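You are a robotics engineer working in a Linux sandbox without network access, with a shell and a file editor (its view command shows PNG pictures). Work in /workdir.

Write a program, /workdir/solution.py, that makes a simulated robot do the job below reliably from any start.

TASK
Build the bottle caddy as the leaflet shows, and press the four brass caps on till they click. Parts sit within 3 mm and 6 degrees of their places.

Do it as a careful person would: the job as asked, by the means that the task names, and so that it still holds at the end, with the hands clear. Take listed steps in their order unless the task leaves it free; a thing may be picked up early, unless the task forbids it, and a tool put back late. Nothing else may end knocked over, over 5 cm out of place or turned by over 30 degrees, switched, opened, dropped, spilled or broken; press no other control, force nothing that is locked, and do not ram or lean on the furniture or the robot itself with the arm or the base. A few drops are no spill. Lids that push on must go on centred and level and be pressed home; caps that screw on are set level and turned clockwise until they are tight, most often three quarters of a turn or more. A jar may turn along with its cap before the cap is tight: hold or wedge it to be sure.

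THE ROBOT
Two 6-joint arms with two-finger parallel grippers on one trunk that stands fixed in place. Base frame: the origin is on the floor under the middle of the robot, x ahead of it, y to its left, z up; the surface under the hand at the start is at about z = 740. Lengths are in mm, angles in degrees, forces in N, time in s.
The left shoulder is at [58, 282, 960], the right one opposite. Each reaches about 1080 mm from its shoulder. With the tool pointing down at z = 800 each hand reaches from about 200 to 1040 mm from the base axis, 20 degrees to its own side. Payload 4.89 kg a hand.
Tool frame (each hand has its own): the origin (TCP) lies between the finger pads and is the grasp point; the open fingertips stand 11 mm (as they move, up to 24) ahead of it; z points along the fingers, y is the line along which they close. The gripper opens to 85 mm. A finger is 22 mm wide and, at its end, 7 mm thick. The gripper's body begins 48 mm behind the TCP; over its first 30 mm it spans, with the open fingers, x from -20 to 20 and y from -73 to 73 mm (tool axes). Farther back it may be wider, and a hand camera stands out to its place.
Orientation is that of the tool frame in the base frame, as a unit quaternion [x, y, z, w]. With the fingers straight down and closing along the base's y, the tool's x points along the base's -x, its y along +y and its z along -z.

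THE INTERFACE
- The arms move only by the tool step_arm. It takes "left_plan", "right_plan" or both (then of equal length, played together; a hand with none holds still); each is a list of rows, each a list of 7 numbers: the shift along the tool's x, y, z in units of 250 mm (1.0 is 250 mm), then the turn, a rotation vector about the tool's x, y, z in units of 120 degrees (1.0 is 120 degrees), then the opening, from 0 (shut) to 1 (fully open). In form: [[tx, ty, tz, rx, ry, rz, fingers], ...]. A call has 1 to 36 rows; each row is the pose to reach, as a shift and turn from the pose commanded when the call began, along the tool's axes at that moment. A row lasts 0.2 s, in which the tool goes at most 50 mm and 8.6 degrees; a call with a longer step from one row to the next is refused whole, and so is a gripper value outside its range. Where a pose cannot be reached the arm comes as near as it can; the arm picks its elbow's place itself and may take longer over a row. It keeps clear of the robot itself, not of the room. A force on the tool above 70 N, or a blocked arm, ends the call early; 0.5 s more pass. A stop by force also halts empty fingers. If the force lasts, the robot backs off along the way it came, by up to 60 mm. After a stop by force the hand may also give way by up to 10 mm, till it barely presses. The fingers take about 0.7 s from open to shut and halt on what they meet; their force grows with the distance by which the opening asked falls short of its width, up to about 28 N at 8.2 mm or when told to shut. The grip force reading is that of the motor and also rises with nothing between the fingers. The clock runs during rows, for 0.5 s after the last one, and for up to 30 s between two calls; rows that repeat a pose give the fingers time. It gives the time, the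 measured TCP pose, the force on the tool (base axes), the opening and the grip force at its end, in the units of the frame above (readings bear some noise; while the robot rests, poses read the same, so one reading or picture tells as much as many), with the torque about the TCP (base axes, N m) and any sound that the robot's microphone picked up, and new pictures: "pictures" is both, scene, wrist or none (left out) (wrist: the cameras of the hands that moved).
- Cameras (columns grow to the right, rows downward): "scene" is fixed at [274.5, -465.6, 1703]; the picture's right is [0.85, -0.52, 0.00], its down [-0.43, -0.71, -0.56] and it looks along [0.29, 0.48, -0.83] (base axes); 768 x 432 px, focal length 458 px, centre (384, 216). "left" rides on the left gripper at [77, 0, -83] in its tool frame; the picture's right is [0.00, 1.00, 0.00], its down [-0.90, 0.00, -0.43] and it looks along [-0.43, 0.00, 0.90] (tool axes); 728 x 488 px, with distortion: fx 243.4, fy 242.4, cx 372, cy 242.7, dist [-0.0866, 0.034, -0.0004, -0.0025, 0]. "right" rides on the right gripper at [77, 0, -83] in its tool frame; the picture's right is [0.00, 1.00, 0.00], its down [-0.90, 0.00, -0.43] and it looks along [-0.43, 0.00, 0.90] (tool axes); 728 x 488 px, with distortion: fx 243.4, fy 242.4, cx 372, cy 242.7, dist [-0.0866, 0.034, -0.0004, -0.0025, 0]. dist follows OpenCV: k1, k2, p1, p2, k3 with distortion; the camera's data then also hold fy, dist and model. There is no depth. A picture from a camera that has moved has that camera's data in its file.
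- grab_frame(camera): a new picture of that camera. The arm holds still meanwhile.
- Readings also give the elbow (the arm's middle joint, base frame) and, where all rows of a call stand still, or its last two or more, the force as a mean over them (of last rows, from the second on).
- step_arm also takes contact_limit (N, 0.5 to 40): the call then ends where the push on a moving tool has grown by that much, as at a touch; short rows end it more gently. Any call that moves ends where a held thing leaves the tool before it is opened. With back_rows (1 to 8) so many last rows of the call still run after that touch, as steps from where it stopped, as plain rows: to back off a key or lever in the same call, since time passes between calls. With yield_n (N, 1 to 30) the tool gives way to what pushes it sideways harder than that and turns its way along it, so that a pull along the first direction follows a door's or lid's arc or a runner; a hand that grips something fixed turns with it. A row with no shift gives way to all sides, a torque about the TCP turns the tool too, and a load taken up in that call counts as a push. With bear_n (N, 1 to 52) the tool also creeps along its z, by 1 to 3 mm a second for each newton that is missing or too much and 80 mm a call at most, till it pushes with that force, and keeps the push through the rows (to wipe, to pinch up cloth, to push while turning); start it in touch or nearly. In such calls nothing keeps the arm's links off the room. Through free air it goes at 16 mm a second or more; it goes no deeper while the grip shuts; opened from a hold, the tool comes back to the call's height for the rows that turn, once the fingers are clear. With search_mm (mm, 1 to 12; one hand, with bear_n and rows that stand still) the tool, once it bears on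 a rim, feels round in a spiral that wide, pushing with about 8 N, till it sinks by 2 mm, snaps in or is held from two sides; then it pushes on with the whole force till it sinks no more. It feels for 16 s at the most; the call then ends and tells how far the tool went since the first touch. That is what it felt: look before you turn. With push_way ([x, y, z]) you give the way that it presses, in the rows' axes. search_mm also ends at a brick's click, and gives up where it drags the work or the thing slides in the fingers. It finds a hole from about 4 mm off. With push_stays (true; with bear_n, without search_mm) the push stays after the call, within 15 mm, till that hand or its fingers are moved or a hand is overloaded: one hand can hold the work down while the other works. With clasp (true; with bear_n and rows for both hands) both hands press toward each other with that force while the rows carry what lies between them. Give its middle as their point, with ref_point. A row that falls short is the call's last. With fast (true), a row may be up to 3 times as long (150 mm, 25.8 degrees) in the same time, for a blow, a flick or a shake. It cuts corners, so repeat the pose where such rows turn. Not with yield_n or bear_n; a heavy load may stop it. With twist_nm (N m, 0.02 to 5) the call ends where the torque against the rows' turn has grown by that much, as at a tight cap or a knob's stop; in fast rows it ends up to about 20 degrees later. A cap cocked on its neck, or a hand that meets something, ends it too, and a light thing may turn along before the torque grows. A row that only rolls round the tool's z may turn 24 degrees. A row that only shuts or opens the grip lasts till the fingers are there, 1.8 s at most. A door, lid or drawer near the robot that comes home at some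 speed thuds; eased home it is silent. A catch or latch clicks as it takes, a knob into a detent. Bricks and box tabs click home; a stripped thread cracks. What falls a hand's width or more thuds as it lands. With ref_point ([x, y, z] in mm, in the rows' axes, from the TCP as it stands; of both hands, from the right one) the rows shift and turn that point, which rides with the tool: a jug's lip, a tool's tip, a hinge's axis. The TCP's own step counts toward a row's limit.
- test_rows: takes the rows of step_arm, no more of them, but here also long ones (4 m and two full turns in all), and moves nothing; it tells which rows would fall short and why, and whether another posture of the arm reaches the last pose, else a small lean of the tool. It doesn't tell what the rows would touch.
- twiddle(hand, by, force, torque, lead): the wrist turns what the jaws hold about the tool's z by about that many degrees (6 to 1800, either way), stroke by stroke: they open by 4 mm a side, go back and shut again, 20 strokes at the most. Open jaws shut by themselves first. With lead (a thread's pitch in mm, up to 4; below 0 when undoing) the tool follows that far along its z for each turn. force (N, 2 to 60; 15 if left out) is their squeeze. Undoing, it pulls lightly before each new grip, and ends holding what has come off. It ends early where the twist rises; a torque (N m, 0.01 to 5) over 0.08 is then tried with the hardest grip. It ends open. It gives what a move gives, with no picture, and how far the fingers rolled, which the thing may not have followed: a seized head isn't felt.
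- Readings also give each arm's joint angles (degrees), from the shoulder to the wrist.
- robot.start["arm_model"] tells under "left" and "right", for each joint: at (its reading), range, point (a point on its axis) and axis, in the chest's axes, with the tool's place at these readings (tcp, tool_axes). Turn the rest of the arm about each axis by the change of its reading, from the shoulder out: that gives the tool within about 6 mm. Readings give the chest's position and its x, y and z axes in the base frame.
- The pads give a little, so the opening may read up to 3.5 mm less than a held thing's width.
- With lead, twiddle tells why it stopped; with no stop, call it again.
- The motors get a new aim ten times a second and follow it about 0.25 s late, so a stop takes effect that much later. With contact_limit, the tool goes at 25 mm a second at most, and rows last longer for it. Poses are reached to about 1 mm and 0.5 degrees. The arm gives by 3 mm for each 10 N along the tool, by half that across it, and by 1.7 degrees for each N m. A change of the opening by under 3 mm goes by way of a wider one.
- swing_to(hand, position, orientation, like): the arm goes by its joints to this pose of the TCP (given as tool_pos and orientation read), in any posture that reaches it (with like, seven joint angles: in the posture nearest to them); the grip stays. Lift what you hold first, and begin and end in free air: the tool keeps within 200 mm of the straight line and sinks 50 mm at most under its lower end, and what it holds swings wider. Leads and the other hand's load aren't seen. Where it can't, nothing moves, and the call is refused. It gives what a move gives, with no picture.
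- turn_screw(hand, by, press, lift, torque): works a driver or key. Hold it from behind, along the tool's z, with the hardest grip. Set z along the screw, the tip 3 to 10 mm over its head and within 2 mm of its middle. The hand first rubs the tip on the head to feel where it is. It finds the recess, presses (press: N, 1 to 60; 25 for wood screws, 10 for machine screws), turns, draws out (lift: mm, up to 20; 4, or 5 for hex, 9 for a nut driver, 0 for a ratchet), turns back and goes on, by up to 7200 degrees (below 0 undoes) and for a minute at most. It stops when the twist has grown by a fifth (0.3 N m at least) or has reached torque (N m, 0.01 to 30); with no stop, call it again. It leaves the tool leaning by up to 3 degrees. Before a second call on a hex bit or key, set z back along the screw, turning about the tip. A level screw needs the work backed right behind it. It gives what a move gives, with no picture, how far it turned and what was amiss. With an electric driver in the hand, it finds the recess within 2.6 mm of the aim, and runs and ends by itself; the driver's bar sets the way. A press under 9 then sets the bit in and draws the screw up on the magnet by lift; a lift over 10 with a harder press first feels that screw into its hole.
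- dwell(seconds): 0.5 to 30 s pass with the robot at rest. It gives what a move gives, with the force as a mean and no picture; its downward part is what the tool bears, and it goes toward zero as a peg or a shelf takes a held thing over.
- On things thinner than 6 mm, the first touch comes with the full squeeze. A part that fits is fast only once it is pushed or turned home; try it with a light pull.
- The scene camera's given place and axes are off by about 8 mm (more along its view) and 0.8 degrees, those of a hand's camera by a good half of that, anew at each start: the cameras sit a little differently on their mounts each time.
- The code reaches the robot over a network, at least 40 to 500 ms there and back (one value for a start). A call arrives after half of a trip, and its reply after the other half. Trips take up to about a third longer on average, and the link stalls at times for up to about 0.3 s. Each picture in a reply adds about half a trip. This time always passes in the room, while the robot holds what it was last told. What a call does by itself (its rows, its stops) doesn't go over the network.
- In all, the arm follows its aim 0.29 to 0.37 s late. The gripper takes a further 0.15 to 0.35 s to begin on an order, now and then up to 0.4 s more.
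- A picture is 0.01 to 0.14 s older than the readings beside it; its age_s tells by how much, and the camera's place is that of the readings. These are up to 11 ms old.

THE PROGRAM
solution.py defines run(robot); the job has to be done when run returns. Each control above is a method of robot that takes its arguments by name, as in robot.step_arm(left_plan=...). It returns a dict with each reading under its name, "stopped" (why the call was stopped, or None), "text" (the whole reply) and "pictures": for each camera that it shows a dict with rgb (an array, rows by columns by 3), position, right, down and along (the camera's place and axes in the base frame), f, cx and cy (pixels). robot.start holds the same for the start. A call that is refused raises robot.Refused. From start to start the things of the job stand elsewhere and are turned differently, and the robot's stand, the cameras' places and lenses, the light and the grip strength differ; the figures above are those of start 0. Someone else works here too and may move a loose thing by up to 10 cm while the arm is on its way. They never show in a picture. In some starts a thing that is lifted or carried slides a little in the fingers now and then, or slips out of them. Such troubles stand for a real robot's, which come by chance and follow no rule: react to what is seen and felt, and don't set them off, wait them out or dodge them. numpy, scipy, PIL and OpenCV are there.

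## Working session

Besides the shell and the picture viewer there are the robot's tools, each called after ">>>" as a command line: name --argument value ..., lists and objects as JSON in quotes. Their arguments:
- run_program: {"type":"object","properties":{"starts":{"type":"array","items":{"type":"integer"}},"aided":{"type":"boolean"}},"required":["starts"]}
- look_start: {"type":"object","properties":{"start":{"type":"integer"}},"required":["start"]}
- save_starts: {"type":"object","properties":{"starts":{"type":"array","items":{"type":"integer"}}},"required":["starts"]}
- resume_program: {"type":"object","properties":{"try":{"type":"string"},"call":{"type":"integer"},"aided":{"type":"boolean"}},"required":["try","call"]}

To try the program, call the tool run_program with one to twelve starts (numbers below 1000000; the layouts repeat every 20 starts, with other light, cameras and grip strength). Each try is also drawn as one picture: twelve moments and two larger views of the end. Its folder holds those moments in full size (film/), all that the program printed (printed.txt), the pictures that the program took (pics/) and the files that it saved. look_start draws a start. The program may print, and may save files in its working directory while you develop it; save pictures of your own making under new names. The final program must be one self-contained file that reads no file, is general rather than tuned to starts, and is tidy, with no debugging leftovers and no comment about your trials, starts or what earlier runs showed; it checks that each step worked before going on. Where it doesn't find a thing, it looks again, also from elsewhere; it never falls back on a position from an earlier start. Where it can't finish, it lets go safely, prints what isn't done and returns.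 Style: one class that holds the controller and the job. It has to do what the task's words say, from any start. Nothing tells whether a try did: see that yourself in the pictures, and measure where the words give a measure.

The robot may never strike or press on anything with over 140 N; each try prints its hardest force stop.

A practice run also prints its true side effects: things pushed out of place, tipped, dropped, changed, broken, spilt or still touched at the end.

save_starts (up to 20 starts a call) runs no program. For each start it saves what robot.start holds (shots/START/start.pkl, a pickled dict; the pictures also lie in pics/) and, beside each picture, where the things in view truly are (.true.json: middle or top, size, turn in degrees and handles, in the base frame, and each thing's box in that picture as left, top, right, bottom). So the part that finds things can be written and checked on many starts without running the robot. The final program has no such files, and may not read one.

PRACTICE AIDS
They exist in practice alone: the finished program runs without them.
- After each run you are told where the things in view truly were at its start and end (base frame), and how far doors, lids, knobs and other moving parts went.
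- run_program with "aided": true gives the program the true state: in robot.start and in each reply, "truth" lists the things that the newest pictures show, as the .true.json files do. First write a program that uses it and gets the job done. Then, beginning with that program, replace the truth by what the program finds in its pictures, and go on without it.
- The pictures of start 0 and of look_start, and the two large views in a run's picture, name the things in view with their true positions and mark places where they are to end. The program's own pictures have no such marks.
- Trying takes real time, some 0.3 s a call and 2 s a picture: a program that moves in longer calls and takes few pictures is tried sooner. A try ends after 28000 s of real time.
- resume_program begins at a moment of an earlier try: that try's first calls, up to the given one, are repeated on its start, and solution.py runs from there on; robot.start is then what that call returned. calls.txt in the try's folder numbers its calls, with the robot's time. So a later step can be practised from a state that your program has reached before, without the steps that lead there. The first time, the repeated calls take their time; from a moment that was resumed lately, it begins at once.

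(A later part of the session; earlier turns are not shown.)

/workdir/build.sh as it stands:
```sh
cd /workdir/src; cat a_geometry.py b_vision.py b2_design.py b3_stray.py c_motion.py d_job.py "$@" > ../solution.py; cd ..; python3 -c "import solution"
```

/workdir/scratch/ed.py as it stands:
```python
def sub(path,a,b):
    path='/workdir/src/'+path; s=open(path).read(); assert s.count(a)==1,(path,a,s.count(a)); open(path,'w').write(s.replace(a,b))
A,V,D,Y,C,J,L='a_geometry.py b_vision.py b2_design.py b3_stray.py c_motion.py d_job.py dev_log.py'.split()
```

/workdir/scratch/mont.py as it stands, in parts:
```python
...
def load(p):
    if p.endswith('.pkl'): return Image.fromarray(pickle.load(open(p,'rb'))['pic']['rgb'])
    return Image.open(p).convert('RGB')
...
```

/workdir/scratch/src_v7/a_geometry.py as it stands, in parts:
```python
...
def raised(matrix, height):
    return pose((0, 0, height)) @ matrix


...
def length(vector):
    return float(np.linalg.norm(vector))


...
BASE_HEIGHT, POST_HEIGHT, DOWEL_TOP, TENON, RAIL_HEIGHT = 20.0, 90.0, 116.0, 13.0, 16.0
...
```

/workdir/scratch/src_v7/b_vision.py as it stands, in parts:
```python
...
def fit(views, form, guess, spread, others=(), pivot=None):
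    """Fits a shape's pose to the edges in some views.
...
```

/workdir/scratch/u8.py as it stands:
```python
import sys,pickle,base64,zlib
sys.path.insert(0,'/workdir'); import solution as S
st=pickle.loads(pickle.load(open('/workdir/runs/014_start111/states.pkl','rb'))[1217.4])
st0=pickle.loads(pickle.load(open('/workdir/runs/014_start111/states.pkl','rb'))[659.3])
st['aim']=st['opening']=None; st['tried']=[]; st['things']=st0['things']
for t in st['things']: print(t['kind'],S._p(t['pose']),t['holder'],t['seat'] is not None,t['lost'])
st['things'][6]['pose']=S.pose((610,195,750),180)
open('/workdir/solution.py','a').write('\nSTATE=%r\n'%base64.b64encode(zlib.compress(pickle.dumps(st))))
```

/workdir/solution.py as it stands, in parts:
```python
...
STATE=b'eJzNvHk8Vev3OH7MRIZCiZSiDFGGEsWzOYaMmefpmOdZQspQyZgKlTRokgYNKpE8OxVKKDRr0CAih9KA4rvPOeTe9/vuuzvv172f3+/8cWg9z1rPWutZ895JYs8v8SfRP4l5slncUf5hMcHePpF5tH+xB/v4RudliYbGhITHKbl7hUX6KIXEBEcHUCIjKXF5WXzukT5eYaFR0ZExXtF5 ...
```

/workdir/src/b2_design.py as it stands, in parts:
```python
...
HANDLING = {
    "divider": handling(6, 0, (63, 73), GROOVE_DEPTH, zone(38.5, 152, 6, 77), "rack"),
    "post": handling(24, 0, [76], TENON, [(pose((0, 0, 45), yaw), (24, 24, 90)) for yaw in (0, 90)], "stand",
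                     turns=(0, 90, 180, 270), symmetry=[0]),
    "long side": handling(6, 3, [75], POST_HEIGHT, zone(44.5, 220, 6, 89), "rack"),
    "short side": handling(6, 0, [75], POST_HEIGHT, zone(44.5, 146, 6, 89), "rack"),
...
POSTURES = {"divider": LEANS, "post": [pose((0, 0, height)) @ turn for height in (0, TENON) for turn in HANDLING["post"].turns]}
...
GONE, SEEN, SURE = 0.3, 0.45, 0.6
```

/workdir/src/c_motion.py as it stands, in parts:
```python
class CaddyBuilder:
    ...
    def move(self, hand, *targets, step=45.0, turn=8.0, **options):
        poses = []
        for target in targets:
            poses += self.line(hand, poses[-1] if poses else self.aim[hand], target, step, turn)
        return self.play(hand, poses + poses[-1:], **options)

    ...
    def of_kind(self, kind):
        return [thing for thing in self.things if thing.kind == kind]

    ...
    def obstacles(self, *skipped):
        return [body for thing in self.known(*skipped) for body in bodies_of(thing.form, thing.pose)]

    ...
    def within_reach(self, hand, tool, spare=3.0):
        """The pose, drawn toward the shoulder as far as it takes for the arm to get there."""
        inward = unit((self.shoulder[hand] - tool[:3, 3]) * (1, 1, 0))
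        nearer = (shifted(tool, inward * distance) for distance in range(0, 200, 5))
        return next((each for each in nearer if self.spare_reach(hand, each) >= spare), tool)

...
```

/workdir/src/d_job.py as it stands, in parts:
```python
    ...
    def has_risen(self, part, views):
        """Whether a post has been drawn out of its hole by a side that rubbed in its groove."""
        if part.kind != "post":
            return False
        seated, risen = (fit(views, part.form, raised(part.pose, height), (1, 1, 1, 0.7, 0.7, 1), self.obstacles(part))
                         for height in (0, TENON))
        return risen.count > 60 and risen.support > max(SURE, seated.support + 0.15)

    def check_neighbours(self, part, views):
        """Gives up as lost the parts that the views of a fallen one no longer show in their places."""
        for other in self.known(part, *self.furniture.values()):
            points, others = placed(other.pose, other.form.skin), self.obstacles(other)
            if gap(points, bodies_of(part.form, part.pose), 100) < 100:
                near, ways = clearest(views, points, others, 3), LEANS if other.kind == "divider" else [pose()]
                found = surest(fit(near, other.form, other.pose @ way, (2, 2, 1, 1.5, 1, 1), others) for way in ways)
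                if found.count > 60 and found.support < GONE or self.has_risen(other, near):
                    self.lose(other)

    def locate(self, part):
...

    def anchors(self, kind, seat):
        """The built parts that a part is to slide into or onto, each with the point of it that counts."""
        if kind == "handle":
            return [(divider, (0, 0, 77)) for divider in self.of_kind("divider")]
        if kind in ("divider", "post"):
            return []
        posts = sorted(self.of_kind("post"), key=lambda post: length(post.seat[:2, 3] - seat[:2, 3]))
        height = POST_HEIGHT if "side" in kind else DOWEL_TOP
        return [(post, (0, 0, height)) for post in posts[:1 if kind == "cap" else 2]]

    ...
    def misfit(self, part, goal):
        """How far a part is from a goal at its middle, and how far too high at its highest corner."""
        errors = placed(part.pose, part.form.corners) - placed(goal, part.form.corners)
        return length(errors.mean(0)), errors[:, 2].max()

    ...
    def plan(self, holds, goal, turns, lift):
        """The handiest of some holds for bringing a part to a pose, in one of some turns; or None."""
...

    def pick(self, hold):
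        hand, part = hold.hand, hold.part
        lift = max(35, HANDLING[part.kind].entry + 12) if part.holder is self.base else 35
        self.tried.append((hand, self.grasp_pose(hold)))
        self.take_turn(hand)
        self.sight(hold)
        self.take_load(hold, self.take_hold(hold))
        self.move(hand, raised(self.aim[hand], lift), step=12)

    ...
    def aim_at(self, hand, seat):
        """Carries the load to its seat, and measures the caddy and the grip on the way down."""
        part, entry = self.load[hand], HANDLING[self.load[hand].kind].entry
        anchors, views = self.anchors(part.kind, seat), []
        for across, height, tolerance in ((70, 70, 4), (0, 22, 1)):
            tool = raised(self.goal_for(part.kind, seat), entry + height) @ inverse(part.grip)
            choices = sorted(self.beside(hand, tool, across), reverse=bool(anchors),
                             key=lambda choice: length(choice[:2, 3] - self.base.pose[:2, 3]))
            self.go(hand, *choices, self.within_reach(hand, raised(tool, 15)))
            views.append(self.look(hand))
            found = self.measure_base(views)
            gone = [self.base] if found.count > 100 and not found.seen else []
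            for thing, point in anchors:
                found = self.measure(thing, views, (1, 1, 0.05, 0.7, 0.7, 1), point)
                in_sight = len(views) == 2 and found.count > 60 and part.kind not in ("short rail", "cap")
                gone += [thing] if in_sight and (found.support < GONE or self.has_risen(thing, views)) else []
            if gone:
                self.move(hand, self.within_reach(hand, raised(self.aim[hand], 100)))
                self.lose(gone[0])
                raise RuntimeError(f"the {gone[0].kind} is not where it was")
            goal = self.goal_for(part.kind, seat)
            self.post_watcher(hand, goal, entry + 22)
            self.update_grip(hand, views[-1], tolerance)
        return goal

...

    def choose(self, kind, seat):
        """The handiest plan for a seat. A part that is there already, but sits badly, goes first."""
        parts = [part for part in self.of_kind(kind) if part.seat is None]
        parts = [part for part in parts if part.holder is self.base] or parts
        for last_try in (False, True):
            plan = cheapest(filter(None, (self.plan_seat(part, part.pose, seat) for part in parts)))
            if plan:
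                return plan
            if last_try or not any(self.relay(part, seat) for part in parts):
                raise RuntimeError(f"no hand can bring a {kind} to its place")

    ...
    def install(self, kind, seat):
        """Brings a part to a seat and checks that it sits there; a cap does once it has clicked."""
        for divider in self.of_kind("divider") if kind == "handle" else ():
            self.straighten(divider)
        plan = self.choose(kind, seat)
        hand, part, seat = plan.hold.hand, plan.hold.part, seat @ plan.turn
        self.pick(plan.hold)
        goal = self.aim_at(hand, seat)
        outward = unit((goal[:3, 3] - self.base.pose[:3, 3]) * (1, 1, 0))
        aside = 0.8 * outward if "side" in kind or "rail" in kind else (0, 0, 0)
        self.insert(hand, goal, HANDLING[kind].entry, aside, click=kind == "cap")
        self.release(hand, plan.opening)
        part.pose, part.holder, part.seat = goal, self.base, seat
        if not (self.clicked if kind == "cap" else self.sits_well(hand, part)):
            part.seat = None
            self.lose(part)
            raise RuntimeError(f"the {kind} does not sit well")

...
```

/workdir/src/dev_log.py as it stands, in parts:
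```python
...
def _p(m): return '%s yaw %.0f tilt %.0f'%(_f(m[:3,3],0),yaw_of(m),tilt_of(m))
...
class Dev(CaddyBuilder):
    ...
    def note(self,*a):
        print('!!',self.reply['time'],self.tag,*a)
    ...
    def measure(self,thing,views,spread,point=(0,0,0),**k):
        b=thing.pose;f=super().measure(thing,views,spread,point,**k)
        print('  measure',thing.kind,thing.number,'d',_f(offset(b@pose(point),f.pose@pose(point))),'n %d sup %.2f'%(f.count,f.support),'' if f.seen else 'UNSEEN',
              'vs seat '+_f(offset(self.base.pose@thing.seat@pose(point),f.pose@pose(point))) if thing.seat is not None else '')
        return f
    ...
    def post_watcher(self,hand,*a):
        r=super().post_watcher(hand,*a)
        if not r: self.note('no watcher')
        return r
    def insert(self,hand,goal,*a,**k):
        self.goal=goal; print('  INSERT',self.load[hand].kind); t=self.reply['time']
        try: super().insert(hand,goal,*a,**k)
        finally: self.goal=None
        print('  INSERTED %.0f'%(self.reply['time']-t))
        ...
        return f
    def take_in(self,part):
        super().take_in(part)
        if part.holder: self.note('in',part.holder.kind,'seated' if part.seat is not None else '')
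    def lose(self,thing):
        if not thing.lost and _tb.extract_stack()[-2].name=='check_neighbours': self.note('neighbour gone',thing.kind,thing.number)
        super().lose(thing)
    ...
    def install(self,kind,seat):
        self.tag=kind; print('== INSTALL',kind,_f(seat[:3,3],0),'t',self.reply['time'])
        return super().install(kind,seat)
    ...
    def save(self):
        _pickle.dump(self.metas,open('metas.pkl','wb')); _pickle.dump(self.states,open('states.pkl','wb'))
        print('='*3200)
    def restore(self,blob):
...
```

>>> resume_program --try "014_start111" --call 524

```text
start 111: the program ran to its end; ended at 2502 s after 407 calls; force stops 0; side effects: none; picture: runs/015_start111/film.png
truly, at the start (base frame, mm): caddy base middle [643.0, 41.0, 750.0], turned 7.0 degrees; corner post middle [520.0, -200.0, 811.0], turned 90.0 degrees; corner post middle [580.0, -200.0, 811.0], turned 90.0 degrees; corner post middle [640.0, -200.0, 811.0], turned 90.0 degrees; corner post middle [700.0, -200.0, 811.0], turned 90.0 degrees; slotted divider middle [610.0, 195.0, 789.0], turned 0.0 degrees; short side middle [610.0, 269.0, 794.0], turned 0.0 degrees; long side middle [610.0, 343.0, 794.0], turned 0.0 degrees; slotted divider middle [610.0, 232.0, 789.0], turned 0.0 degrees; short side middle [610.0, 306.0, 794.0], turned 0.0 degrees; long side middle [610.0, 380.0, 794.0], turned 0.0 degrees; handle board middle [610.0, 417.0, 850.0], turned 0.0 degrees; long rail middle [634.0, -382.0, 748.0], turned -2.0 degrees; short rail middle [606.0, -277.0, 748.0], turned 17.0 degrees; long rail middle [740.0, -495.0, 748.0], turned 11.0 degrees; short rail middle [784.0, -192.0, 748.0], turned 88.0 degrees
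truly, at the end (base frame, mm): caddy base middle [645.0, 41.0, 750.0], turned 7.0 degrees; corner post middle [539.0, -53.0, 811.0], turned 6.0 degrees; corner post middle [519.0, -201.0, 811.0], turned 90.0 degrees; corner post middle [779.0, -22.0, 824.0], turned 91.0 degrees; corner post middle [519.0, 106.0, 811.0], turned -82.0 degrees; slotted divider middle [690.0, 47.0, 791.0], turned -83.0 degrees; short side middle [610.0, 195.0, 794.0], turned 0.0 degrees; long side middle [635.0, 121.0, 804.0], turned 7.0 degrees; slotted divider middle [607.0, 36.0, 792.0], turned -83.0 degrees; long side middle [655.0, -38.0, 804.0], turned 7.0 degrees; long rail middle [634.0, -382.0, 748.0], turned -2.0 degrees; short rail middle [606.0, -277.0, 748.0], turned 17.0 degrees; long rail middle [740.0, -495.0, 748.0], turned 11.0 degrees; short rail middle [784.0, -192.0, 748.0], turned 88.0 degrees; post cap middle [451.0, -525.0, 749.0], turned -165.0 degrees; post cap middle [464.0, -369.0, 749.0], turned 162.0 degrees
==================================================================================================================================================================================================================================================================================================================================================================================================================================================================================================================================================================================================================================================================================================================================================================================================================================================================================================================================================================================================================================================================================================================================================================================================================================================================================================================================================================================================================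=================================================================================================================================================================================================================================================================================================================================================================================================================================================================================================================================================================================================================================================================================================================================================================================================================================================================================================================================================================================================================================================================================================================================================================================
```

```bash
cd /workdir; grep -n "^!!\|^==\|Not done\|Trouble\|Giving" runs/015_start111/printed.txt | cut -c1-210 | head -70
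```

```text
1:== INSTALL short side [117 0 0] t 1293.6
29:!! 1327.5 short side TROUBLE the post is not where it was
30:Trouble: the post is not where it was.
32:!! 1331.2 short side relay short side early limit 0 0s left [-1 0 76] z[0.0 -0.0 -1.0] t6 o0 c0.0 to [610 232 750] yaw -180 tilt 0 c4.4
68:!! 1398.0 short side trace short side 7 views 7+8 [609 232 750] yaw -180 tilt 0 sup 0.92 n 664 19s 
87:!! 1457.5 short side trace short side 7 views 15+8 [609 232 750] yaw -180 tilt 0 sup 0.95 n 704 16s 
88:!! 1457.5 short side in rack 
107:!! 1514.7 short side trace post 12 views 23+8 [758 138 772] yaw -170 tilt 0 sup 0.84 n 557 32s 
126:!! 1585.5 short side trace post 12 views 31+8 [757 138 773] yaw -167 tilt 0 sup 0.85 n 717 25s 
127:!! 1585.5 short side in base 
128:== INSTALL post [117 80 0] t 1585.5
151:!! 1643.2 post no way at first left [760 67 919] yaw 7 tilt 0
156:!! 1649.1 post TROUBLE the left hand found no free way
157:Trouble: the left hand found no free way.
159:!! 1654.4 post relay post early limit 0 0s left [-1 0 76] z[0.0 -0.0 -1.0] t24 o0 c0.0 to [520 -200 760] yaw -180 tilt 0 c1.4
195:!! 1723.9 post trace post 12 views 45+8 [519 -201 760] yaw 180 tilt 0 sup 0.87 n 524 22s 
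214:!! 1786.3 post trace post 12 views 53+8 [519 -200 759] yaw 180 tilt 0 sup 0.84 n 679 24s 
215:!! 1786.3 post in stand 
216:== INSTALL post [117 80 0] t 1786.3
242:!! 1838.8 post no way at first right [758 67 918] yaw 8 tilt 0
247:!! 1845.6 post TROUBLE the right hand found no free way
248:Trouble: the right hand found no free way.
250:!! 1850.8 post relay post early limit 0 0s right [2 -0 76] z[0.0 -0.0 -1.0] t24 o0 c0.0 to [580 -200 760] yaw -180 tilt 0 c1.1
286:!! 1914.6 post trace post 12 views 67+8 [579 -200 760] yaw 179 tilt 0 sup 0.78 n 574 25s 
305:!! 1980.5 post trace post 12 views 75+8 [579 -200 760] yaw 179 tilt 0 sup 0.83 n 690 25s 
306:!! 1980.5 post in stand 
307:== INSTALL post [117 80 0] t 1980.5
330:!! 2038.9 post no way at first left [761 67 918] yaw 8 tilt 0
335:!! 2044.8 post TROUBLE the left hand found no free way
336:Trouble: the left hand found no free way.
338:!! 2049.9 post relay post early limit 0 0s left [-1 0 75] z[0.0 -0.0 -1.0] t24 o0 c0.0 to [640 -200 760] yaw -180 tilt 0 c1.6
374:!! 2120.5 post trace post 12 views 89+8 [641 -200 760] yaw -180 tilt 0 sup 0.86 n 505 29s 
393:!! 2190.2 post trace post 12 views 97+8 [641 -200 759] yaw -180 tilt 0 sup 0.84 n 724 25s 
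394:!! 2190.2 post in stand 
395:== INSTALL post [117 80 0] t 2190.2
418:!! 2245.1 post no way at first right [760 67 920] yaw 8 tilt 0
423:!! 2251.4 post TROUBLE the right hand found no free way
424:Trouble: the right hand found no free way.
426:!! 2257.3 post relay post early limit 0 0s right [-0 0 77] z[-0.0 0.0 -1.0] t24 o0 c0.0 to [700 -199 760] yaw -180 tilt 0 c1.1
464:!! 2325.5 post trace post 12 views 111+8 [701 -199 760] yaw 180 tilt 0 sup 0.85 n 498 23s 
483:!! 2389.2 post trace post 12 views 119+8 [701 -199 759] yaw 179 tilt 0 sup 0.83 n 785 35s 
484:!! 2389.2 post in stand 
485:== INSTALL post [117 80 0] t 2389.2
508:!! 2451.6 post no way at first left [760 67 918] yaw 7 tilt 0
513:!! 2457.5 post TROUBLE the left hand found no free way
514:Trouble: the left hand found no free way.
516:!! 2462.6 post relay post early limit 0 0s left [-1 0 75] z[0.0 -0.0 -1.0] t24 o0 c0.0 to [520 -200 760] yaw 90 tilt 0 c1.4
535:Not done, still to be fitted: post, short side, short side, handle, long rail, long rail, short rail, short rail, cap, cap, cap, cap
536:==============================================================================================================================================================================================================
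```

```bash
cd /workdir/scratch; export OMP_NUM_THREADS=1; cat > e4.py <<'E'
from ed import *
sub(J,'''        """Whether a post has been drawn out of its hole by a side that rubbed in its groove."""
        if part.kind != "post":
            return False
        seated, risen = (fit(views, part.form, raised(part.pose, height), (1, 1, 1, 0.7, 0.7, 1), self.obstacles(part))
                         for height in (0, TENON))
        return risen.count > 60 and risen.support > max(SURE, seated.support + 0.15)
''','''        """Whether a post has been drawn out of its hole by a side that rubbed in its groove; if so, that is noted."""
        if part.kind != "post" or part.seat is None:
            return False
        seated, risen = (fit(views, part.form, raised(self.base.pose @ part.seat, height), (spread, spread, 1, 0.7, 0.7, spread),
                             self.obstacles(part)) for height, spread in ((0, 2), (TENON, 3)))
        if risen.count > 60 and risen.support > max(SURE, seated.support + 0.15):
            part.pose, part.seat = risen.pose, None
        return part.seat is None
''')
sub(J,'''                if found.count > 60 and found.support < GONE or self.has_risen(other, near):
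                    self.lose(other)
''','''                if not self.has_risen(other, near) and found.count > 60 and found.support < GONE:
                    self.lose(other)
''')
sub(J,'''            gone = [self.base] if found.count > 100 and not found.seen else []
            for thing, point in anchors:
                found = self.measure(thing, views, (1, 1, 0.05, 0.7, 0.7, 1), point)
                in_sight = len(views) == 2 and found.count > 60 and part.kind not in ("short rail", "cap")
                gone += [thing] if in_sight and (found.support < GONE or self.has_risen(thing, views)) else []
            if gone:
                self.move(hand, self.within_reach(hand, raised(self.aim[hand], 100)))
                self.lose(gone[0])
                raise RuntimeError(f"the {gone[0].kind} is not where it was")
''','''            gone, risen = [self.base] if found.count > 100 and not found.seen else [], []
            for thing, point in anchors:
                found = self.measure(thing, views, (1, 1, 0.05, 0.7, 0.7, 1), point)
                if len(views) == 2 and found.count > 60 and part.kind not in ("short rail", "cap"):
                    risen += [thing] if self.has_risen(thing, views) else []
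                    gone += [thing] if thing.seat is not None and found.support < GONE else []
            if gone or risen:
                self.move(hand, self.within_reach(hand, raised(self.aim[hand], 100)))
                for thing in gone[:1]:
                    self.lose(thing)
                raise RuntimeError(f"the {(gone + risen)[0].kind} is not where it was")
''')
sub(J,'''        part, entry = self.load[hand], HANDLING[self.load[hand].kind].entry
''','''        part, entry = self.load[hand], self.entry(self.load[hand].kind)
''')
sub(J,'''    def anchors(self, kind, seat):
''','''    def entry(self, kind):
        """The height over its seat at which a part meets its guides; a post that comes after the sides has to pass them."""
        late = kind == "post" and any(side.seat is not None for side in self.of_kind("long side"))
        return POST_HEIGHT if late else HANDLING[kind].entry

    def anchors(self, kind, seat):
''')
sub(J,'''    def pick(self, hold):
        hand, part = hold.hand, hold.part
        lift = max(35, HANDLING[part.kind].entry + 12) if part.holder is self.base else 35
''','''    def pick(self, hold, lift=None):
        hand, part = hold.hand, hold.part
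        lift = lift or max(35, (self.entry(part.kind) + 12) * (part.holder is self.base))
''')
sub(J,'''    def choose(self, kind, seat):
        """The handiest plan for a seat. A part that is there already, but sits badly, goes first."""
        parts = [part for part in self.of_kind(kind) if part.seat is None]
        parts = [part for part in parts if part.holder is self.base] or parts
''','''    def stands_at(self, part, seat):
        return part.holder is self.base and length((self.base.pose @ seat - part.pose)[:2, 3]) < 25

    def choose(self, kind, seat):
        """The handiest plan for a seat. A part that is there already, but sits badly, goes first."""
        parts = [part for part in self.of_kind(kind) if part.seat is None]
        parts = [part for part in parts if self.stands_at(part, seat)] or [part for part in parts if part.holder is not self.base] or parts
''')
sub(J,'''        """Brings a part to a seat and checks that it sits there; a cap does once it has clicked."""
''','''        """Brings a part to a seat and checks that it sits there; a cap does once it has clicked.
        A post or divider that stands there askew is only eased up and set down again."""
''')
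sub(J,'''        self.pick(plan.hold)
        goal = self.aim_at(hand, seat)
        outward''','''        if kind in POSTURES and self.stands_at(part, seat) and self.misfit(part, self.base.pose @ seat)[0] < 20:
            self.pick(plan.hold, lift=2)
            goal, entry = self.base.pose @ seat, HANDLING[kind].entry
            self.post_watcher(hand, goal, entry)
        else:
            self.pick(plan.hold)
            goal, entry = self.aim_at(hand, seat), self.entry(kind)
        outward''')
sub(J,'''        self.insert(hand, goal, HANDLING[kind].entry, aside, click=kind == "cap")
''','''        self.insert(hand, goal, entry, aside, click=kind == "cap")
''')
sub(L,'''        self.tag=kind; print('== INSTALL\'''','''        if globals().get('STOP_AT')==kind: raise SystemExit
        self.tag=kind; print('== INSTALL\'''')
sub(L,'''    def take_in(self,part):''','''    def has_risen(self,part,views):
        r=super().has_risen(part,views)
        if r: self.note('RISEN',part.number,_p(part.pose))
        return r
    def take_in(self,part):''')
sub(L,"print('='*3200)","print('='*1500)")
E
python3 e4.py; cd ..; sh build.sh dev_log.py; sed -n 1,30p runs/015_start111/printed.txt | grep measure; sed -n 128,150p runs/015_start111/printed.txt | cut -c1-170
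```

```text
  measure short side 7 d [0.1 -0.0 -0.1 0.0 0.1 0.0] n 164 sup 0.99  
  measure short side 7 d [0.0 0.1 0.1 -0.1 0.0 -0.0] n 276 sup 0.99  
  measure base 1 d [1.6 -0.4 0.0 -0.0 0.0 0.1] n 1304 sup 0.60  
  measure post 12 d [-2.0 -1.7 0.0 -0.1 -0.1 0.2] n 77 sup 0.37 UNSEEN vs seat [-2.3 -1.2 -0.2 -0.2 0.1 0.4]
  measure post 13 d [-0.4 -1.0 -0.0 -0.1 0.0 -0.2] n 173 sup 0.52  vs seat [-1.1 -1.1 0.2 -0.2 -0.2 -0.0]
  measure base 1 d [0.1 0.2 0.0 -0.0 0.0 0.0] n 2550 sup 0.65  
  measure post 12 d [-0.4 -1.2 -0.0 -0.2 0.0 0.2] n 114 sup 0.28 UNSEEN vs seat [-0.6 -0.6 -0.2 -0.2 0.3 0.4]
  measure post 13 d [-0.1 -0.0 -0.0 0.2 0.0 -0.1] n 177 sup 0.54  vs seat [-1.3 -1.1 0.2 0.0 -0.1 -0.1]
== INSTALL post [117 80 0] t 1585.5
    r 1617.1 20 [417.7 -518.4 1050.7] yaw -0.5 d [-2.3 1.6 0.7] F [-0.1 0.2 0.3] w 85.2    
    l 1620.8 14 [757.8 140.2 997.8] yaw 12.9 d [0.2 2.0 0.4] F [-0.1 0.1 1.2] w 84.7    
    l 1623.0 2 [757.6 140.4 998.0] yaw 12.9 d [0.0 2.2 0.6] F [-0.0 0.1 0.1] w 38.5    
  view 39 left
  measure post 12 d [0.1 0.4 -0.0 0.1 0.0 -0.1] n 87 sup 0.75  
    l 1624.7 3 [757.9 140.2 942.9] yaw 12.9 d [0.3 2.5 0.5] F [0.5 0.4 -0.6] w 38.5    
  view 40 left
  measure post 12 d [-0.2 0.1 -0.1 -0.2 0.1 -0.2] n 213 sup 0.76  
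    l 1626.2 2 [758.5 139.8 916.6] yaw 12.4 d [0.7 2.0 -0.7] F [0.4 -0.9 0.5] w 38.5    
    l 1627.5 2 [757.9 138.0 917.5] yaw 12.4 d [0.5 1.6 -0.3] F [0.1 -0.1 0.6] w 38.5    
    l 1631.3 3 [758.8 138.8 848.6] yaw 12.4 d [1.4 2.4 -0.3] F [0.4 -0.9 0.5] w 38.5    5
    l 1632.9 2 [758.8 138.8 848.6] yaw 12.4 d [1.4 2.4 -0.3] F [0.1 0.4 0.4] w 23.8    
    l 1634.5 4 [757.7 138.3 882.9] yaw 12.4 d [0.3 1.9 -1.0] F [0.6 -0.7 0.1] w 23.8    
    l 1637.5 10 [761.3 67.3 918.4] yaw 7.5 d [1.0 0.4 -0.3] F [-0.3 -0.5 -0.7] w 23.8    
  view 41 left
  measure base 1 d [1.0 -0.8 0.0 -0.0 -0.0 0.4] n 787 sup 0.51  
    r 1643.2 21 [814.4 -38.7 944.3] yaw 109.5 d [0.0 -0.1 -1.4] F [0.5 -0.2 0.6] w 85.2    
  view 42 right
  grip 1 0 d [0.2 -0.0 -0.7 -0.0 -0.2 -0.0] n 97 sup 0.92
  route left [751.6 136.4 870.7] None 0.0s
  route left [751.6 136.4 870.7] None 0.0s
  route left [751.6 136.4 885.7] None 0.0s
```

```bash
cd /workdir; python3 scratch/u8.py > /dev/null; echo "STOP_AT='handle'" >> solution.py
```

```text
(no output)
```

>>> resume_program --try "014_start111" --call 524

```text
start 111: the program ran to its end; ended at 1809 s after 224 calls; force stops 0; side effects: none; picture: runs/016_start111/film.png
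truly, at the start (base frame, mm): caddy base middle [643.0, 41.0, 750.0], turned 7.0 degrees; corner post middle [520.0, -200.0, 811.0], turned 90.0 degrees; corner post middle [580.0, -200.0, 811.0], turned 90.0 degrees; corner post middle [640.0, -200.0, 811.0], turned 90.0 degrees; corner post middle [700.0, -200.0, 811.0], turned 90.0 degrees; slotted divider middle [610.0, 195.0, 789.0], turned 0.0 degrees; short side middle [610.0, 269.0, 794.0], turned 0.0 degrees; long side middle [610.0, 343.0, 794.0], turned 0.0 degrees; slotted divider middle [610.0, 232.0, 789.0], turned 0.0 degrees; short side middle [610.0, 306.0, 794.0], turned 0.0 degrees; long side middle [610.0, 380.0, 794.0], turned 0.0 degrees; handle board middle [610.0, 417.0, 850.0], turned 0.0 degrees; long rail middle [634.0, -382.0, 748.0], turned -2.0 degrees; short rail middle [606.0, -277.0, 748.0], turned 17.0 degrees; long rail middle [740.0, -495.0, 748.0], turned 11.0 degrees; short rail middle [784.0, -192.0, 748.0], turned 88.0 degrees
truly, at the end (base frame, mm): caddy base middle [642.0, 41.0, 750.0], turned 8.0 degrees; corner post middle [538.0, -55.0, 811.0], turned 8.0 degrees; corner post middle [747.0, 137.0, 811.0], turned -172.0 degrees; corner post middle [770.0, -21.0, 811.0], turned 98.0 degrees; corner post middle [515.0, 104.0, 811.0], turned -82.0 degrees; slotted divider middle [687.0, 47.0, 791.0], turned -82.0 degrees; short side middle [758.0, 59.0, 804.0], turned -82.0 degrees; long side middle [630.0, 121.0, 804.0], turned 8.0 degrees; slotted divider middle [605.0, 36.0, 792.0], turned -82.0 degrees; short side middle [526.0, 24.0, 804.0], turned 98.0 degrees; long side middle [653.0, -38.0, 804.0], turned 8.0 degrees; handle board middle [610.0, 417.0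, 850.0], turned 0.0 degrees; long rail middle [634.0, -382.0, 748.0], turned -2.0 degrees; short rail middle [606.0, -277.0, 748.0], turned 17.0 degrees; long rail middle [740.0, -495.0, 748.0], turned 11.0 degrees; short rail middle [784.0, -192.0, 748.0], turned 88.0 degrees
3.9 -0.1 -0.1 -0.0]   4
    r 1794.6 10 [526.3 24.9 833.9] yaw 98.3 d [1.5 0.4 7.2] F [-0.1 0.0 -0.4] w 6.3 rel [2.0 -0.2 -0.0 -0.1 -0.1 -0.0] CONTACT  4
  INSERTED 16
    r 1796.7 6 [526.3 24.9 833.9] yaw 98.3 d [0.0 0.0 0.0] F [0.1 -0.2 0.1] w 10.0    
    r 1798.3 2 [526.3 24.9 833.9] yaw 98.3 d [0.0 0.0 0.0] F [0.0 0.0 0.1] w 19.9    
    r 1800.1 5 [526.2 25.0 904.2] yaw 98.3 d [-0.2 0.2 0.3] F [0.3 0.4 0.4] w 19.9    
  view 47 left
  measure base 1 d [-0.9 -0.4 -0.0 0.0 0.0 0.0] n 1000 sup 0.62  
  measure short side 7 d [0.0 -0.0 0.0 -0.0 0.0 -0.0] n 0 sup 0.00 UNSEEN vs seat [-0.3 -0.0 -0.0 -0.0 0.0 0.1]
    l 1807.1 26 [419.4 518.7 1051.2] yaw 0.1 d [-0.6 -1.3 1.2] F [-0.7 -0.2 -0.7] w 84.8    
    r 1808.8 4 [615.7 38.1 931.2] yaw 98.3 d [0.2 0.4 -2.6] F [0.2 0.8 0.3] w 19.9    
  view 48 right
  measure base 1 d [0.2 0.0 0.0 0.0 -0.0 -0.0] n 2411 sup 0.60  
  measure short side 7 d [0.0 -0.1 -0.7 0.5 0.1 0.0] n 88 sup 0.95  vs seat [-0.3 -0.1 -0.7 0.5 0.1 0.2]
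!! WATCHDOG
============================================================================================================================================================================================================================================================================================================================================================================================================================================================================================================================================================================================================================================================================================================================================================================================================================================================================================================================================================================================================================================================================================================================================================================================================================================================================================================================================================================================================================================================================================================================================================
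```

```bash
cd /workdir; grep -n "^!!\|^==\|Not done\|Giving" runs/016_start111/printed.txt | cut -c1-170 | head -50
```

```text
1:== INSTALL short side [117 0 0] t 1293.6
27:!! 1323.8 short side RISEN 12 [757 138 773] yaw -168 tilt 0
29:!! 1323.8 short side RISEN 13 [779 -23 772] yaw 92 tilt 0
31:!! 1327.6 short side TROUBLE the post is not where it was
34:!! 1331.3 short side relay short side early limit 0 0s left [-0 0 75] z[0.0 -0.0 -1.0] t6 o0 c0.0 to [610 232 750] yaw -180 tilt 0 c5.0
70:!! 1397.5 short side trace short side 7 views 7+8 [610 232 750] yaw 180 tilt 0 sup 0.93 n 664 18s 
89:!! 1456.5 short side trace short side 7 views 15+8 [609 233 750] yaw -180 tilt 0 sup 0.92 n 705 18s 
90:!! 1456.5 short side in rack 
91:== INSTALL post [117 80 0] t 1456.5
127:!! 1550.8 post stuck at 11.3
140:!! 1571.8 post stuck at 12.3
166:== INSTALL post [117 -80 0] t 1612.0
198:== INSTALL short side [117 0 0] t 1666.4
248:== INSTALL short side [-117 0 0] t 1734.4
299:!! WATCHDOG
300:======================================================================================================================================================================
```

```bash
cd /workdir; sh build.sh dev_log.py; grep -h -o "the [a-z ]* slipped out" runs/*/printed.txt | sort | uniq -c; grep -l "slipped out" runs/*/printed.txt | wc -l; grep -h "^!!.* slid " runs/01[0-4]*/printed.txt | awk '{$1="";$2="";sub(/ slid.*/,"");print}' | sort | uniq -c; cd scratch; export OMP_NUM_THREADS=1; sh mockall.sh 150 2>&1 | tail -40
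```

```text
      3 the cap slipped out
      6 the divider slipped out
      6 the long rail slipped out
     12 the post slipped out
      2 the short rail slipped out
15
     26   cap
     19   divider
      8   handle
      5   long rail
     12   long side
     19   post
      6   short rail
     27   short side
0 36s cpu sim 831 161 The cadd 0 ['long side relay long side limit inf 11s left [-101 0 82] z[0.5 0.0 -0.9] t6 o20 c22.1 to [610 295 750] yaw 180 tilt
1 49s cpu sim 859 165 The cadd 0 ['cal relay cap early limit inf 3s right [0 0 26] z[0.0 0.0 -1.0] t20 o34 c1.2 to [410 -75 740] yaw 30 tilt 0 c2.3', 
2 38s cpu sim 840 160 The cadd 6 ['long side relay long side limit inf 11s left [-101 0 82] z[0.5 0.0 -0.9] t6 o20 c22.1 to [560 295 750] yaw 180 tilt
3 38s cpu sim 827 161 The cadd 1 ['long side relay long side limit inf 10s left [-101 0 82] z[0.5 0.0 -0.9] t6 o20 c22.0 to [560 195 750] yaw 180 tilt
4 36s cpu sim 845 160 The cadd 6 ['long side relay long side limit inf 8s left [-102 0 81] z[0.7 0.0 -0.7] t6 o20 c21.8 to [460 332 750] yaw 180 tilt 
5 37s cpu sim 820 161 The cadd 1 ['long side relay long side limit inf 10s left [-108 0 94] z[0.5 0.0 -0.9] t6 o20 c23.9 to [510 245 750] yaw 180 tilt
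6 38s cpu sim 906 168 The cadd 3 ['cal relay cap early limit inf 3s right [0 0 26] z[0.0 0.0 -1.0] t20 o34 c1.3 to [385 125 740] yaw 0 tilt 0 c2.5', '
7 38s cpu sim 862 165 The cadd 1 ['cal relay cap early limit inf 3s right [0 0 26] z[0.0 0.0 -1.0] t20 o34 c1.1 to [410 25 740] yaw 0 tilt 0 c2.2', 'l
8 31s cpu sim 825 160 The cadd 4 ['long side relay long side limit inf 8s left [-101 0 82] z[0.5 0.0 -0.9] t6 o20 c22.4 to [660 245 750] yaw 180 tilt 
9 124s cpu sim 872 165 The cadd 1 ['cal relay short rail early limit 13 9s NO PLAN', 'cal relay cap early limit inf 3s right [0 0 26] z[0.0 0.0 -1.0] 
10 41s cpu sim 851 164 The cadd 6 ['cal relay cap early limit inf 5s left [0 0 26] z[0.0 0.0 -1.0] t20 o34 c1.2 to [485 -25 740] yaw -60 tilt 0 c3.1',
11 38s cpu sim 821 161 The cadd 1 ['long side relay long side limit inf 9s left [-102 0 81] z[0.7 0.0 -0.7] t6 o20 c22.9 to [610 343 750] yaw 180 tilt
12 33s cpu sim 846 159 The cadd 9 ['long side relay long side limit inf 10s left [-101 0 82] z[0.5 0.0 -0.9] t6 o20 c22.2 to [610 345 750] yaw 180 til
13 34s cpu sim 862 164 The cadd 6 ['cal relay short rail early limit inf 3s left [32 -0 26] z[0.0 0.0 -1.0] t24 o38 c2.3 to [485 125 740] yaw 90 tilt 
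14 47s cpu sim 903 169 The cadd 0 ['cal relay cap early limit inf 4s right [0 0 26] z[0.0 0.0 -1.0] t20 o34 c2.3 to [510 -100 740] yaw 30 tilt 0 c3.3'
15 38s cpu sim 829 160 The cadd 6 ['long side relay long side limit inf 10s left [-102 0 81] z[0.7 0.0 -0.7] t6 o20 c21.8 to [510 282 750] yaw 180 til
16 44s cpu sim 877 165 The cadd 1 ['cal relay cap early limit inf 2s right [0 0 26] z[0.0 0.0 -1.0] t20 o34 c1.2 to [385 25 740] yaw 30 tilt 0 c2.3', 
17 47s cpu sim 865 165 The cadd 1 ['cal relay cap early limit inf 5s right [0 0 27] z[-0.3 0.0 -1.0] t20 o34 c26.7 to [435 -50 740] yaw 30 tilt 0 c27.
18 35s cpu sim 830 161 The cadd 0 ['long side relay long side limit inf 7s left [-102 0 81] z[0.7 0.0 -0.7] t6 o20 c21.8 to [510 245 750] yaw 180 tilt
19 42s cpu sim 860 165 The cadd 0 ['cal relay cap early limit inf 4s left [0 0 26] z[0.0 0.0 -1.0] t20 o34 c1.2 to [535 -125 740] yaw -60 tilt 0 c3.1'
```

```bash
cd /workdir; sh build.sh dev_log.py; tail -3 solution.py; grep -c "^STATE\|^STOP_AT" solution.py; cp -r src scratch/src_v8
```

```text
    except SystemExit: print('!! WATCHDOG')
    except Exception: print('!!',_tb.format_exc())
    finally: c.save()
0
```

>>> run_program --starts '[120,122,124,126,128,129,131,133,135,136,138,139]'

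```text
start 120: the program ran to its end; ended at 1289 s after 688 calls; force stops 0; side effects: none; picture: runs/017_start120/film.png
truly, at the start (base frame, mm): caddy base middle [615.0, 101.0, 750.0], turned 11.0 degrees; corner post middle [520.0, -100.0, 811.0], turned 90.0 degrees; corner post middle [580.0, -100.0, 811.0], turned 90.0 degrees; corner post middle [640.0, -100.0, 811.0], turned 90.0 degrees; corner post middle [700.0, -100.0, 811.0], turned 90.0 degrees; slotted divider middle [610.0, 295.0, 789.0], turned 0.0 degrees; short side middle [610.0, 369.0, 794.0], turned 0.0 degrees; long side middle [610.0, 443.0, 794.0], turned 0.0 degrees; slotted divider middle [610.0, 332.0, 789.0], turned 0.0 degrees; short side middle [610.0, 406.0, 794.0], turned 0.0 degrees; long side middle [610.0, 480.0, 794.0], turned 0.0 degrees; handle board middle [610.0, 517.0, 850.0], turned 0.0 degrees; long rail middle [625.0, -275.0, 748.0], turned 0.0 degrees; short rail middle [620.0, -164.0, 748.0], turned -1.0 degrees; long rail middle [651.0, -384.0, 748.0], turned -151.0 degrees; short rail middle [719.0, -229.0, 748.0], turned -3.0 degrees
truly, at the end (base frame, mm): caddy base middle [615.0, 101.0, 750.0], turned 11.0 degrees; corner post middle [716.0, 202.0, 811.0], turned -169.0 degrees; corner post middle [745.0, 45.0, 811.0], turned 100.0 degrees; corner post middle [485.0, 158.0, 811.0], turned -80.0 degrees; corner post middle [515.0, 1.0, 811.0], turned 11.0 degrees; slotted divider middle [652.0, 109.0, 792.0], turned -79.0 degrees; short side middle [731.0, 124.0, 804.0], turned -79.0 degrees; long side middle [600.0, 180.0, 804.0], turned 11.0 degrees; slotted divider middle [577.0, 95.0, 792.0], turned -79.0 degrees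; short side middle [500.0, 80.0, 804.0], turned -79.0 degrees; long side middle [630.0, 22.0, 804.0], turned 11.0 degrees; handle board middle [614.0, 102.0, 860.0], turned 11.0 degrees; long rail middle [630.0, 22.0, 858.0], turned 11.0 degrees; short rail middle [500.0, 80.0, 858.0], turned 101.0 degrees; long rail middle [600.0, 181.0, 858.0], turned -169.0 degrees; short rail middle [730.0, 123.0, 858.0], turned 101.0 degrees
 3 [514.7 1.9 907.0] yaw 10.6 d [-0.2 0.1 1.6] F [0.1 0.4 -0.4] w 20.1 rel [-0.1 -0.1 14.6 -0.2 -0.1 -0.0]   
    r 1272.4 9 [514.9 1.8 895.9] yaw 10.6 d [0.0 0.0 0.0] F [0.8 0.2 -0.5] w 20.1 rel [0.1 -0.0 3.5 -0.2 -0.1 -0.0]   4
    r 1273.6 2 [514.9 1.8 896.0] yaw 10.6 d [0.0 0.0 0.6] F [-0.5 0.1 0.3] w 20.1 rel [0.1 -0.0 3.6 -0.2 -0.1 -0.0]   4
    r 1275.2 9 [515.4 1.6 893.4] yaw 10.6 d [0.5 -0.2 7.5] F [0.0 0.5 -0.8] w 20.1 rel [0.5 0.2 1.0 -0.1 -0.0 -0.0] CONTACT {'heard': 'snap'} 4
  INSERTED 8
    r 1277.3 6 [515.3 1.5 894.5] yaw 10.6 d [-0.1 -0.1 1.1] F [0.0 -0.0 -0.2] w 24.1    
    r 1278.6 2 [515.3 1.5 894.6] yaw 10.6 d [-0.1 -0.1 1.2] F [-0.1 0.2 -0.2] w 34.0    
    r 1280.4 5 [514.8 2.3 963.9] yaw 10.6 d [-0.7 0.5 0.5] F [-0.1 0.8 0.1] w 34.0    
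    l 1285.0 19 [415.6 516.1 1051.0] yaw 0.5 d [-4.4 -3.9 1.0] F [-0.1 0.3 0.4] w 85.2    
    r 1288.8 15 [422.4 -521.4 1050.5] yaw 0.0 d [2.4 -1.4 0.5] F [0.0 0.3 0.7] w 34.0    
The caddy is built and all four caps clicked.
============================================================================================================================================================================================================================================================================================================================================================================================================================================================================================================================================================================================================================================================================================================================================================================================================================================================================================================================================================================================================================================================================================================================================================================================================================================================================================================================================================================================================================================================================================================================================================

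start 122: the program ran to its end; ended at 1772 s after 841 calls; force stops 0; side effects: none; picture: runs/017_start122/film.png
truly, at the start (base frame, mm): caddy base middle [516.0, 94.0, 750.0], turned 84.0 degrees; corner post middle [470.0, -100.0, 811.0], turned 90.0 degrees; corner post middle [530.0, -100.0, 811.0], turned 90.0 degrees; corner post middle [590.0, -100.0, 811.0], turned 90.0 degrees; corner post middle [650.0, -100.0, 811.0], turned 90.0 degrees; slotted divider middle [560.0, 295.0, 789.0], turned 0.0 degrees; short side middle [560.0, 369.0, 794.0], turned 0.0 degrees; long side middle [560.0, 443.0, 794.0], turned 0.0 degrees; slotted divider middle [560.0, 332.0, 789.0], turned 0.0 degrees; short side middle [560.0, 406.0, 794.0], turned 0.0 degrees; long side middle [560.0, 480.0, 794.0], turned 0.0 degrees; handle board middle [560.0, 517.0, 850.0], turned 0.0 degrees; long rail middle [555.0, -288.0, 748.0], turned 1.0 degrees; short rail middle [492.0, -160.0, 748.0], turned 1.0 degrees; long rail middle [691.0, -345.0, 748.0], turned 179.0 degrees; short rail middle [602.0, -222.0, 748.0], turned -7.0 degrees
truly, at the end (base frame, mm): caddy base middle [515.0, 93.0, 750.0], turned 84.0 degrees; corner post middle [448.0, 218.0, 812.0], turned -96.0 degrees; corner post middle [607.0, 202.0, 811.0], turned 174.0 degrees; corner post middle [584.0, -31.0, 811.0], turned 84.0 degrees; corner post middle [424.0, -15.0, 811.0], turned -6.0 degrees; slotted divider middle [519.0, 131.0, 792.0], turned -6.0 degrees; short side middle [527.0, 209.0, 804.0], turned -6.0 degrees; long side middle [595.0, 85.0, 804.0], turned 84.0 degrees; slotted divider middle [511.0, 55.0, 792.0], turned -6.0 degrees; short side middle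 [505.0, -24.0, 804.0], turned -6.0 degrees; long side middle [436.0, 101.0, 804.0], turned -96.0 degrees; handle board middle [515.0, 93.0, 860.0], turned -97.0 degrees; long rail middle [435.0, 101.0, 858.0], turned 84.0 degrees; short rail middle [504.0, -23.0, 858.0], turned -6.0 degrees; long rail middle [596.0, 85.0, 858.0], turned -96.0 degrees; short rail middle [527.0, 210.0, 858.0], turned -6.0 degrees
 905.5] yaw 84.5 d [1.5 -0.7 1.5] F [-0.1 -0.1 -0.4] w 20.3 rel [0.5 -0.2 13.4 -0.1 -0.1 -0.1]   
    r 1756.3 9 [424.0 -15.5 895.8] yaw 84.5 d [0.8 -0.0 0.2] F [0.0 0.1 -0.6] w 20.3 rel [1.1 0.6 3.7 -0.1 -0.1 -0.1]   4
    r 1757.5 2 [423.3 -14.8 894.6] yaw 84.5 d [0.1 0.7 -0.3] F [0.9 -0.9 -0.7] w 20.3 rel [1.7 1.4 2.5 -0.1 0.0 -0.1]   4
    r 1759.1 9 [423.4 -15.0 893.0] yaw 84.5 d [0.2 0.5 6.7] F [0.5 -0.5 -1.3] w 20.3 rel [1.5 1.2 0.9 -0.2 0.0 -0.1] CONTACT {'heard': 'snap'} 4
  INSERTED 10
    r 1761.6 6 [423.3 -15.1 894.2] yaw 84.5 d [-0.1 -0.1 1.2] F [0.0 0.1 -0.3] w 24.1    
    r 1763.0 2 [423.3 -15.1 894.2] yaw 84.5 d [-0.1 -0.1 1.2] F [-0.2 -0.1 0.0] w 34.1    
    r 1764.8 5 [421.5 -15.7 962.7] yaw 84.5 d [-1.6 -0.6 -0.3] F [0.0 0.5 -1.3] w 34.1    
    l 1768.1 12 [423.0 517.4 1054.0] yaw 0.1 d [3.0 -2.6 4.0] F [-1.0 0.2 0.7] w 85.2    
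    r 1771.8 14 [421.9 -522.8 1050.5] yaw 0.0 d [1.9 -2.8 0.5] F [0.6 0.0 0.7] w 34.1    
The caddy is built and all four caps clicked.
============================================================================================================================================================================================================================================================================================================================================================================================================================================================================================================================================================================================================================================================================================================================================================================================================================================================================================================================================================================================================================================================================================================================================================================================================================================================================================================================================================================================================================================================================================================================================================

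start 124: the program ran to its end; ended at 1773 s after 750 calls; force stops 0; side effects: none; picture: runs/017_start124/film.png
truly, at the start (base frame, mm): caddy base middle [520.0, 139.0, 750.0], turned -161.0 degrees; corner post middle [370.0, -100.0, 811.0], turned 90.0 degrees; corner post middle [430.0, -100.0, 811.0], turned 90.0 degrees; corner post middle [490.0, -100.0, 811.0], turned 90.0 degrees; corner post middle [550.0, -100.0, 811.0], turned 90.0 degrees; slotted divider middle [460.0, 295.0, 789.0], turned 0.0 degrees; short side middle [460.0, 369.0, 794.0], turned 0.0 degrees; long side middle [460.0, 443.0, 794.0], turned 0.0 degrees; slotted divider middle [460.0, 332.0, 789.0], turned 0.0 degrees; short side middle [460.0, 406.0, 794.0], turned 0.0 degrees; long side middle [460.0, 480.0, 794.0], turned 0.0 degrees; handle board middle [460.0, 517.0, 850.0], turned 0.0 degrees; long rail middle [400.0, -280.0, 748.0], turned 3.0 degrees; short rail middle [453.0, -176.0, 748.0], turned 2.0 degrees; long rail middle [443.0, -442.0, 748.0], turned 177.0 degrees; short rail middle [451.0, -226.0, 748.0], turned 3.0 degrees
truly, at the end (base frame, mm): caddy base middle [519.0, 139.0, 750.0], turned -160.0 degrees; corner post middle [382.0, 175.0, 811.0], turned -71.0 degrees; corner post middle [436.0, 24.0, 812.0], turned 20.0 degrees; corner post middle [656.0, 103.0, 811.0], turned 110.0 degrees; corner post middle [603.0, 253.0, 811.0], turned -160.0 degrees; slotted divider middle [555.0, 151.0, 792.0], turned -70.0 degrees; short side middle [630.0, 178.0, 804.0], turned -70.0 degrees; long side middle [492.0, 214.0, 804.0], turned 19.0 degrees; slotted divider middle [483.0, 126.0, 792.0], turned -70.0 degrees; short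 side middle [408.0, 100.0, 804.0], turned -71.0 degrees; long side middle [546.0, 63.0, 804.0], turned 20.0 degrees; handle board middle [519.0, 139.0, 860.0], turned 20.0 degrees; long rail middle [546.0, 63.0, 858.0], turned 20.0 degrees; short rail middle [408.0, 99.0, 858.0], turned 109.0 degrees; long rail middle [492.0, 215.0, 858.0], turned -160.0 degrees; short rail middle [630.0, 178.0, 858.0], turned 110.0 degrees
6 23.8 903.5] yaw 49.8 d [-1.3 0.0 -1.8] F [0.1 -0.0 -0.3] w 20.0 rel [-0.6 -0.6 11.8 -0.0 -0.1 0.2]   
    r 1753.7 7 [435.3 22.8 898.7] yaw 49.8 d [-0.6 -1.0 0.1] F [-1.2 -0.2 0.0] w 20.0 rel [0.6 -0.9 7.0 -0.0 -0.1 0.2]   4
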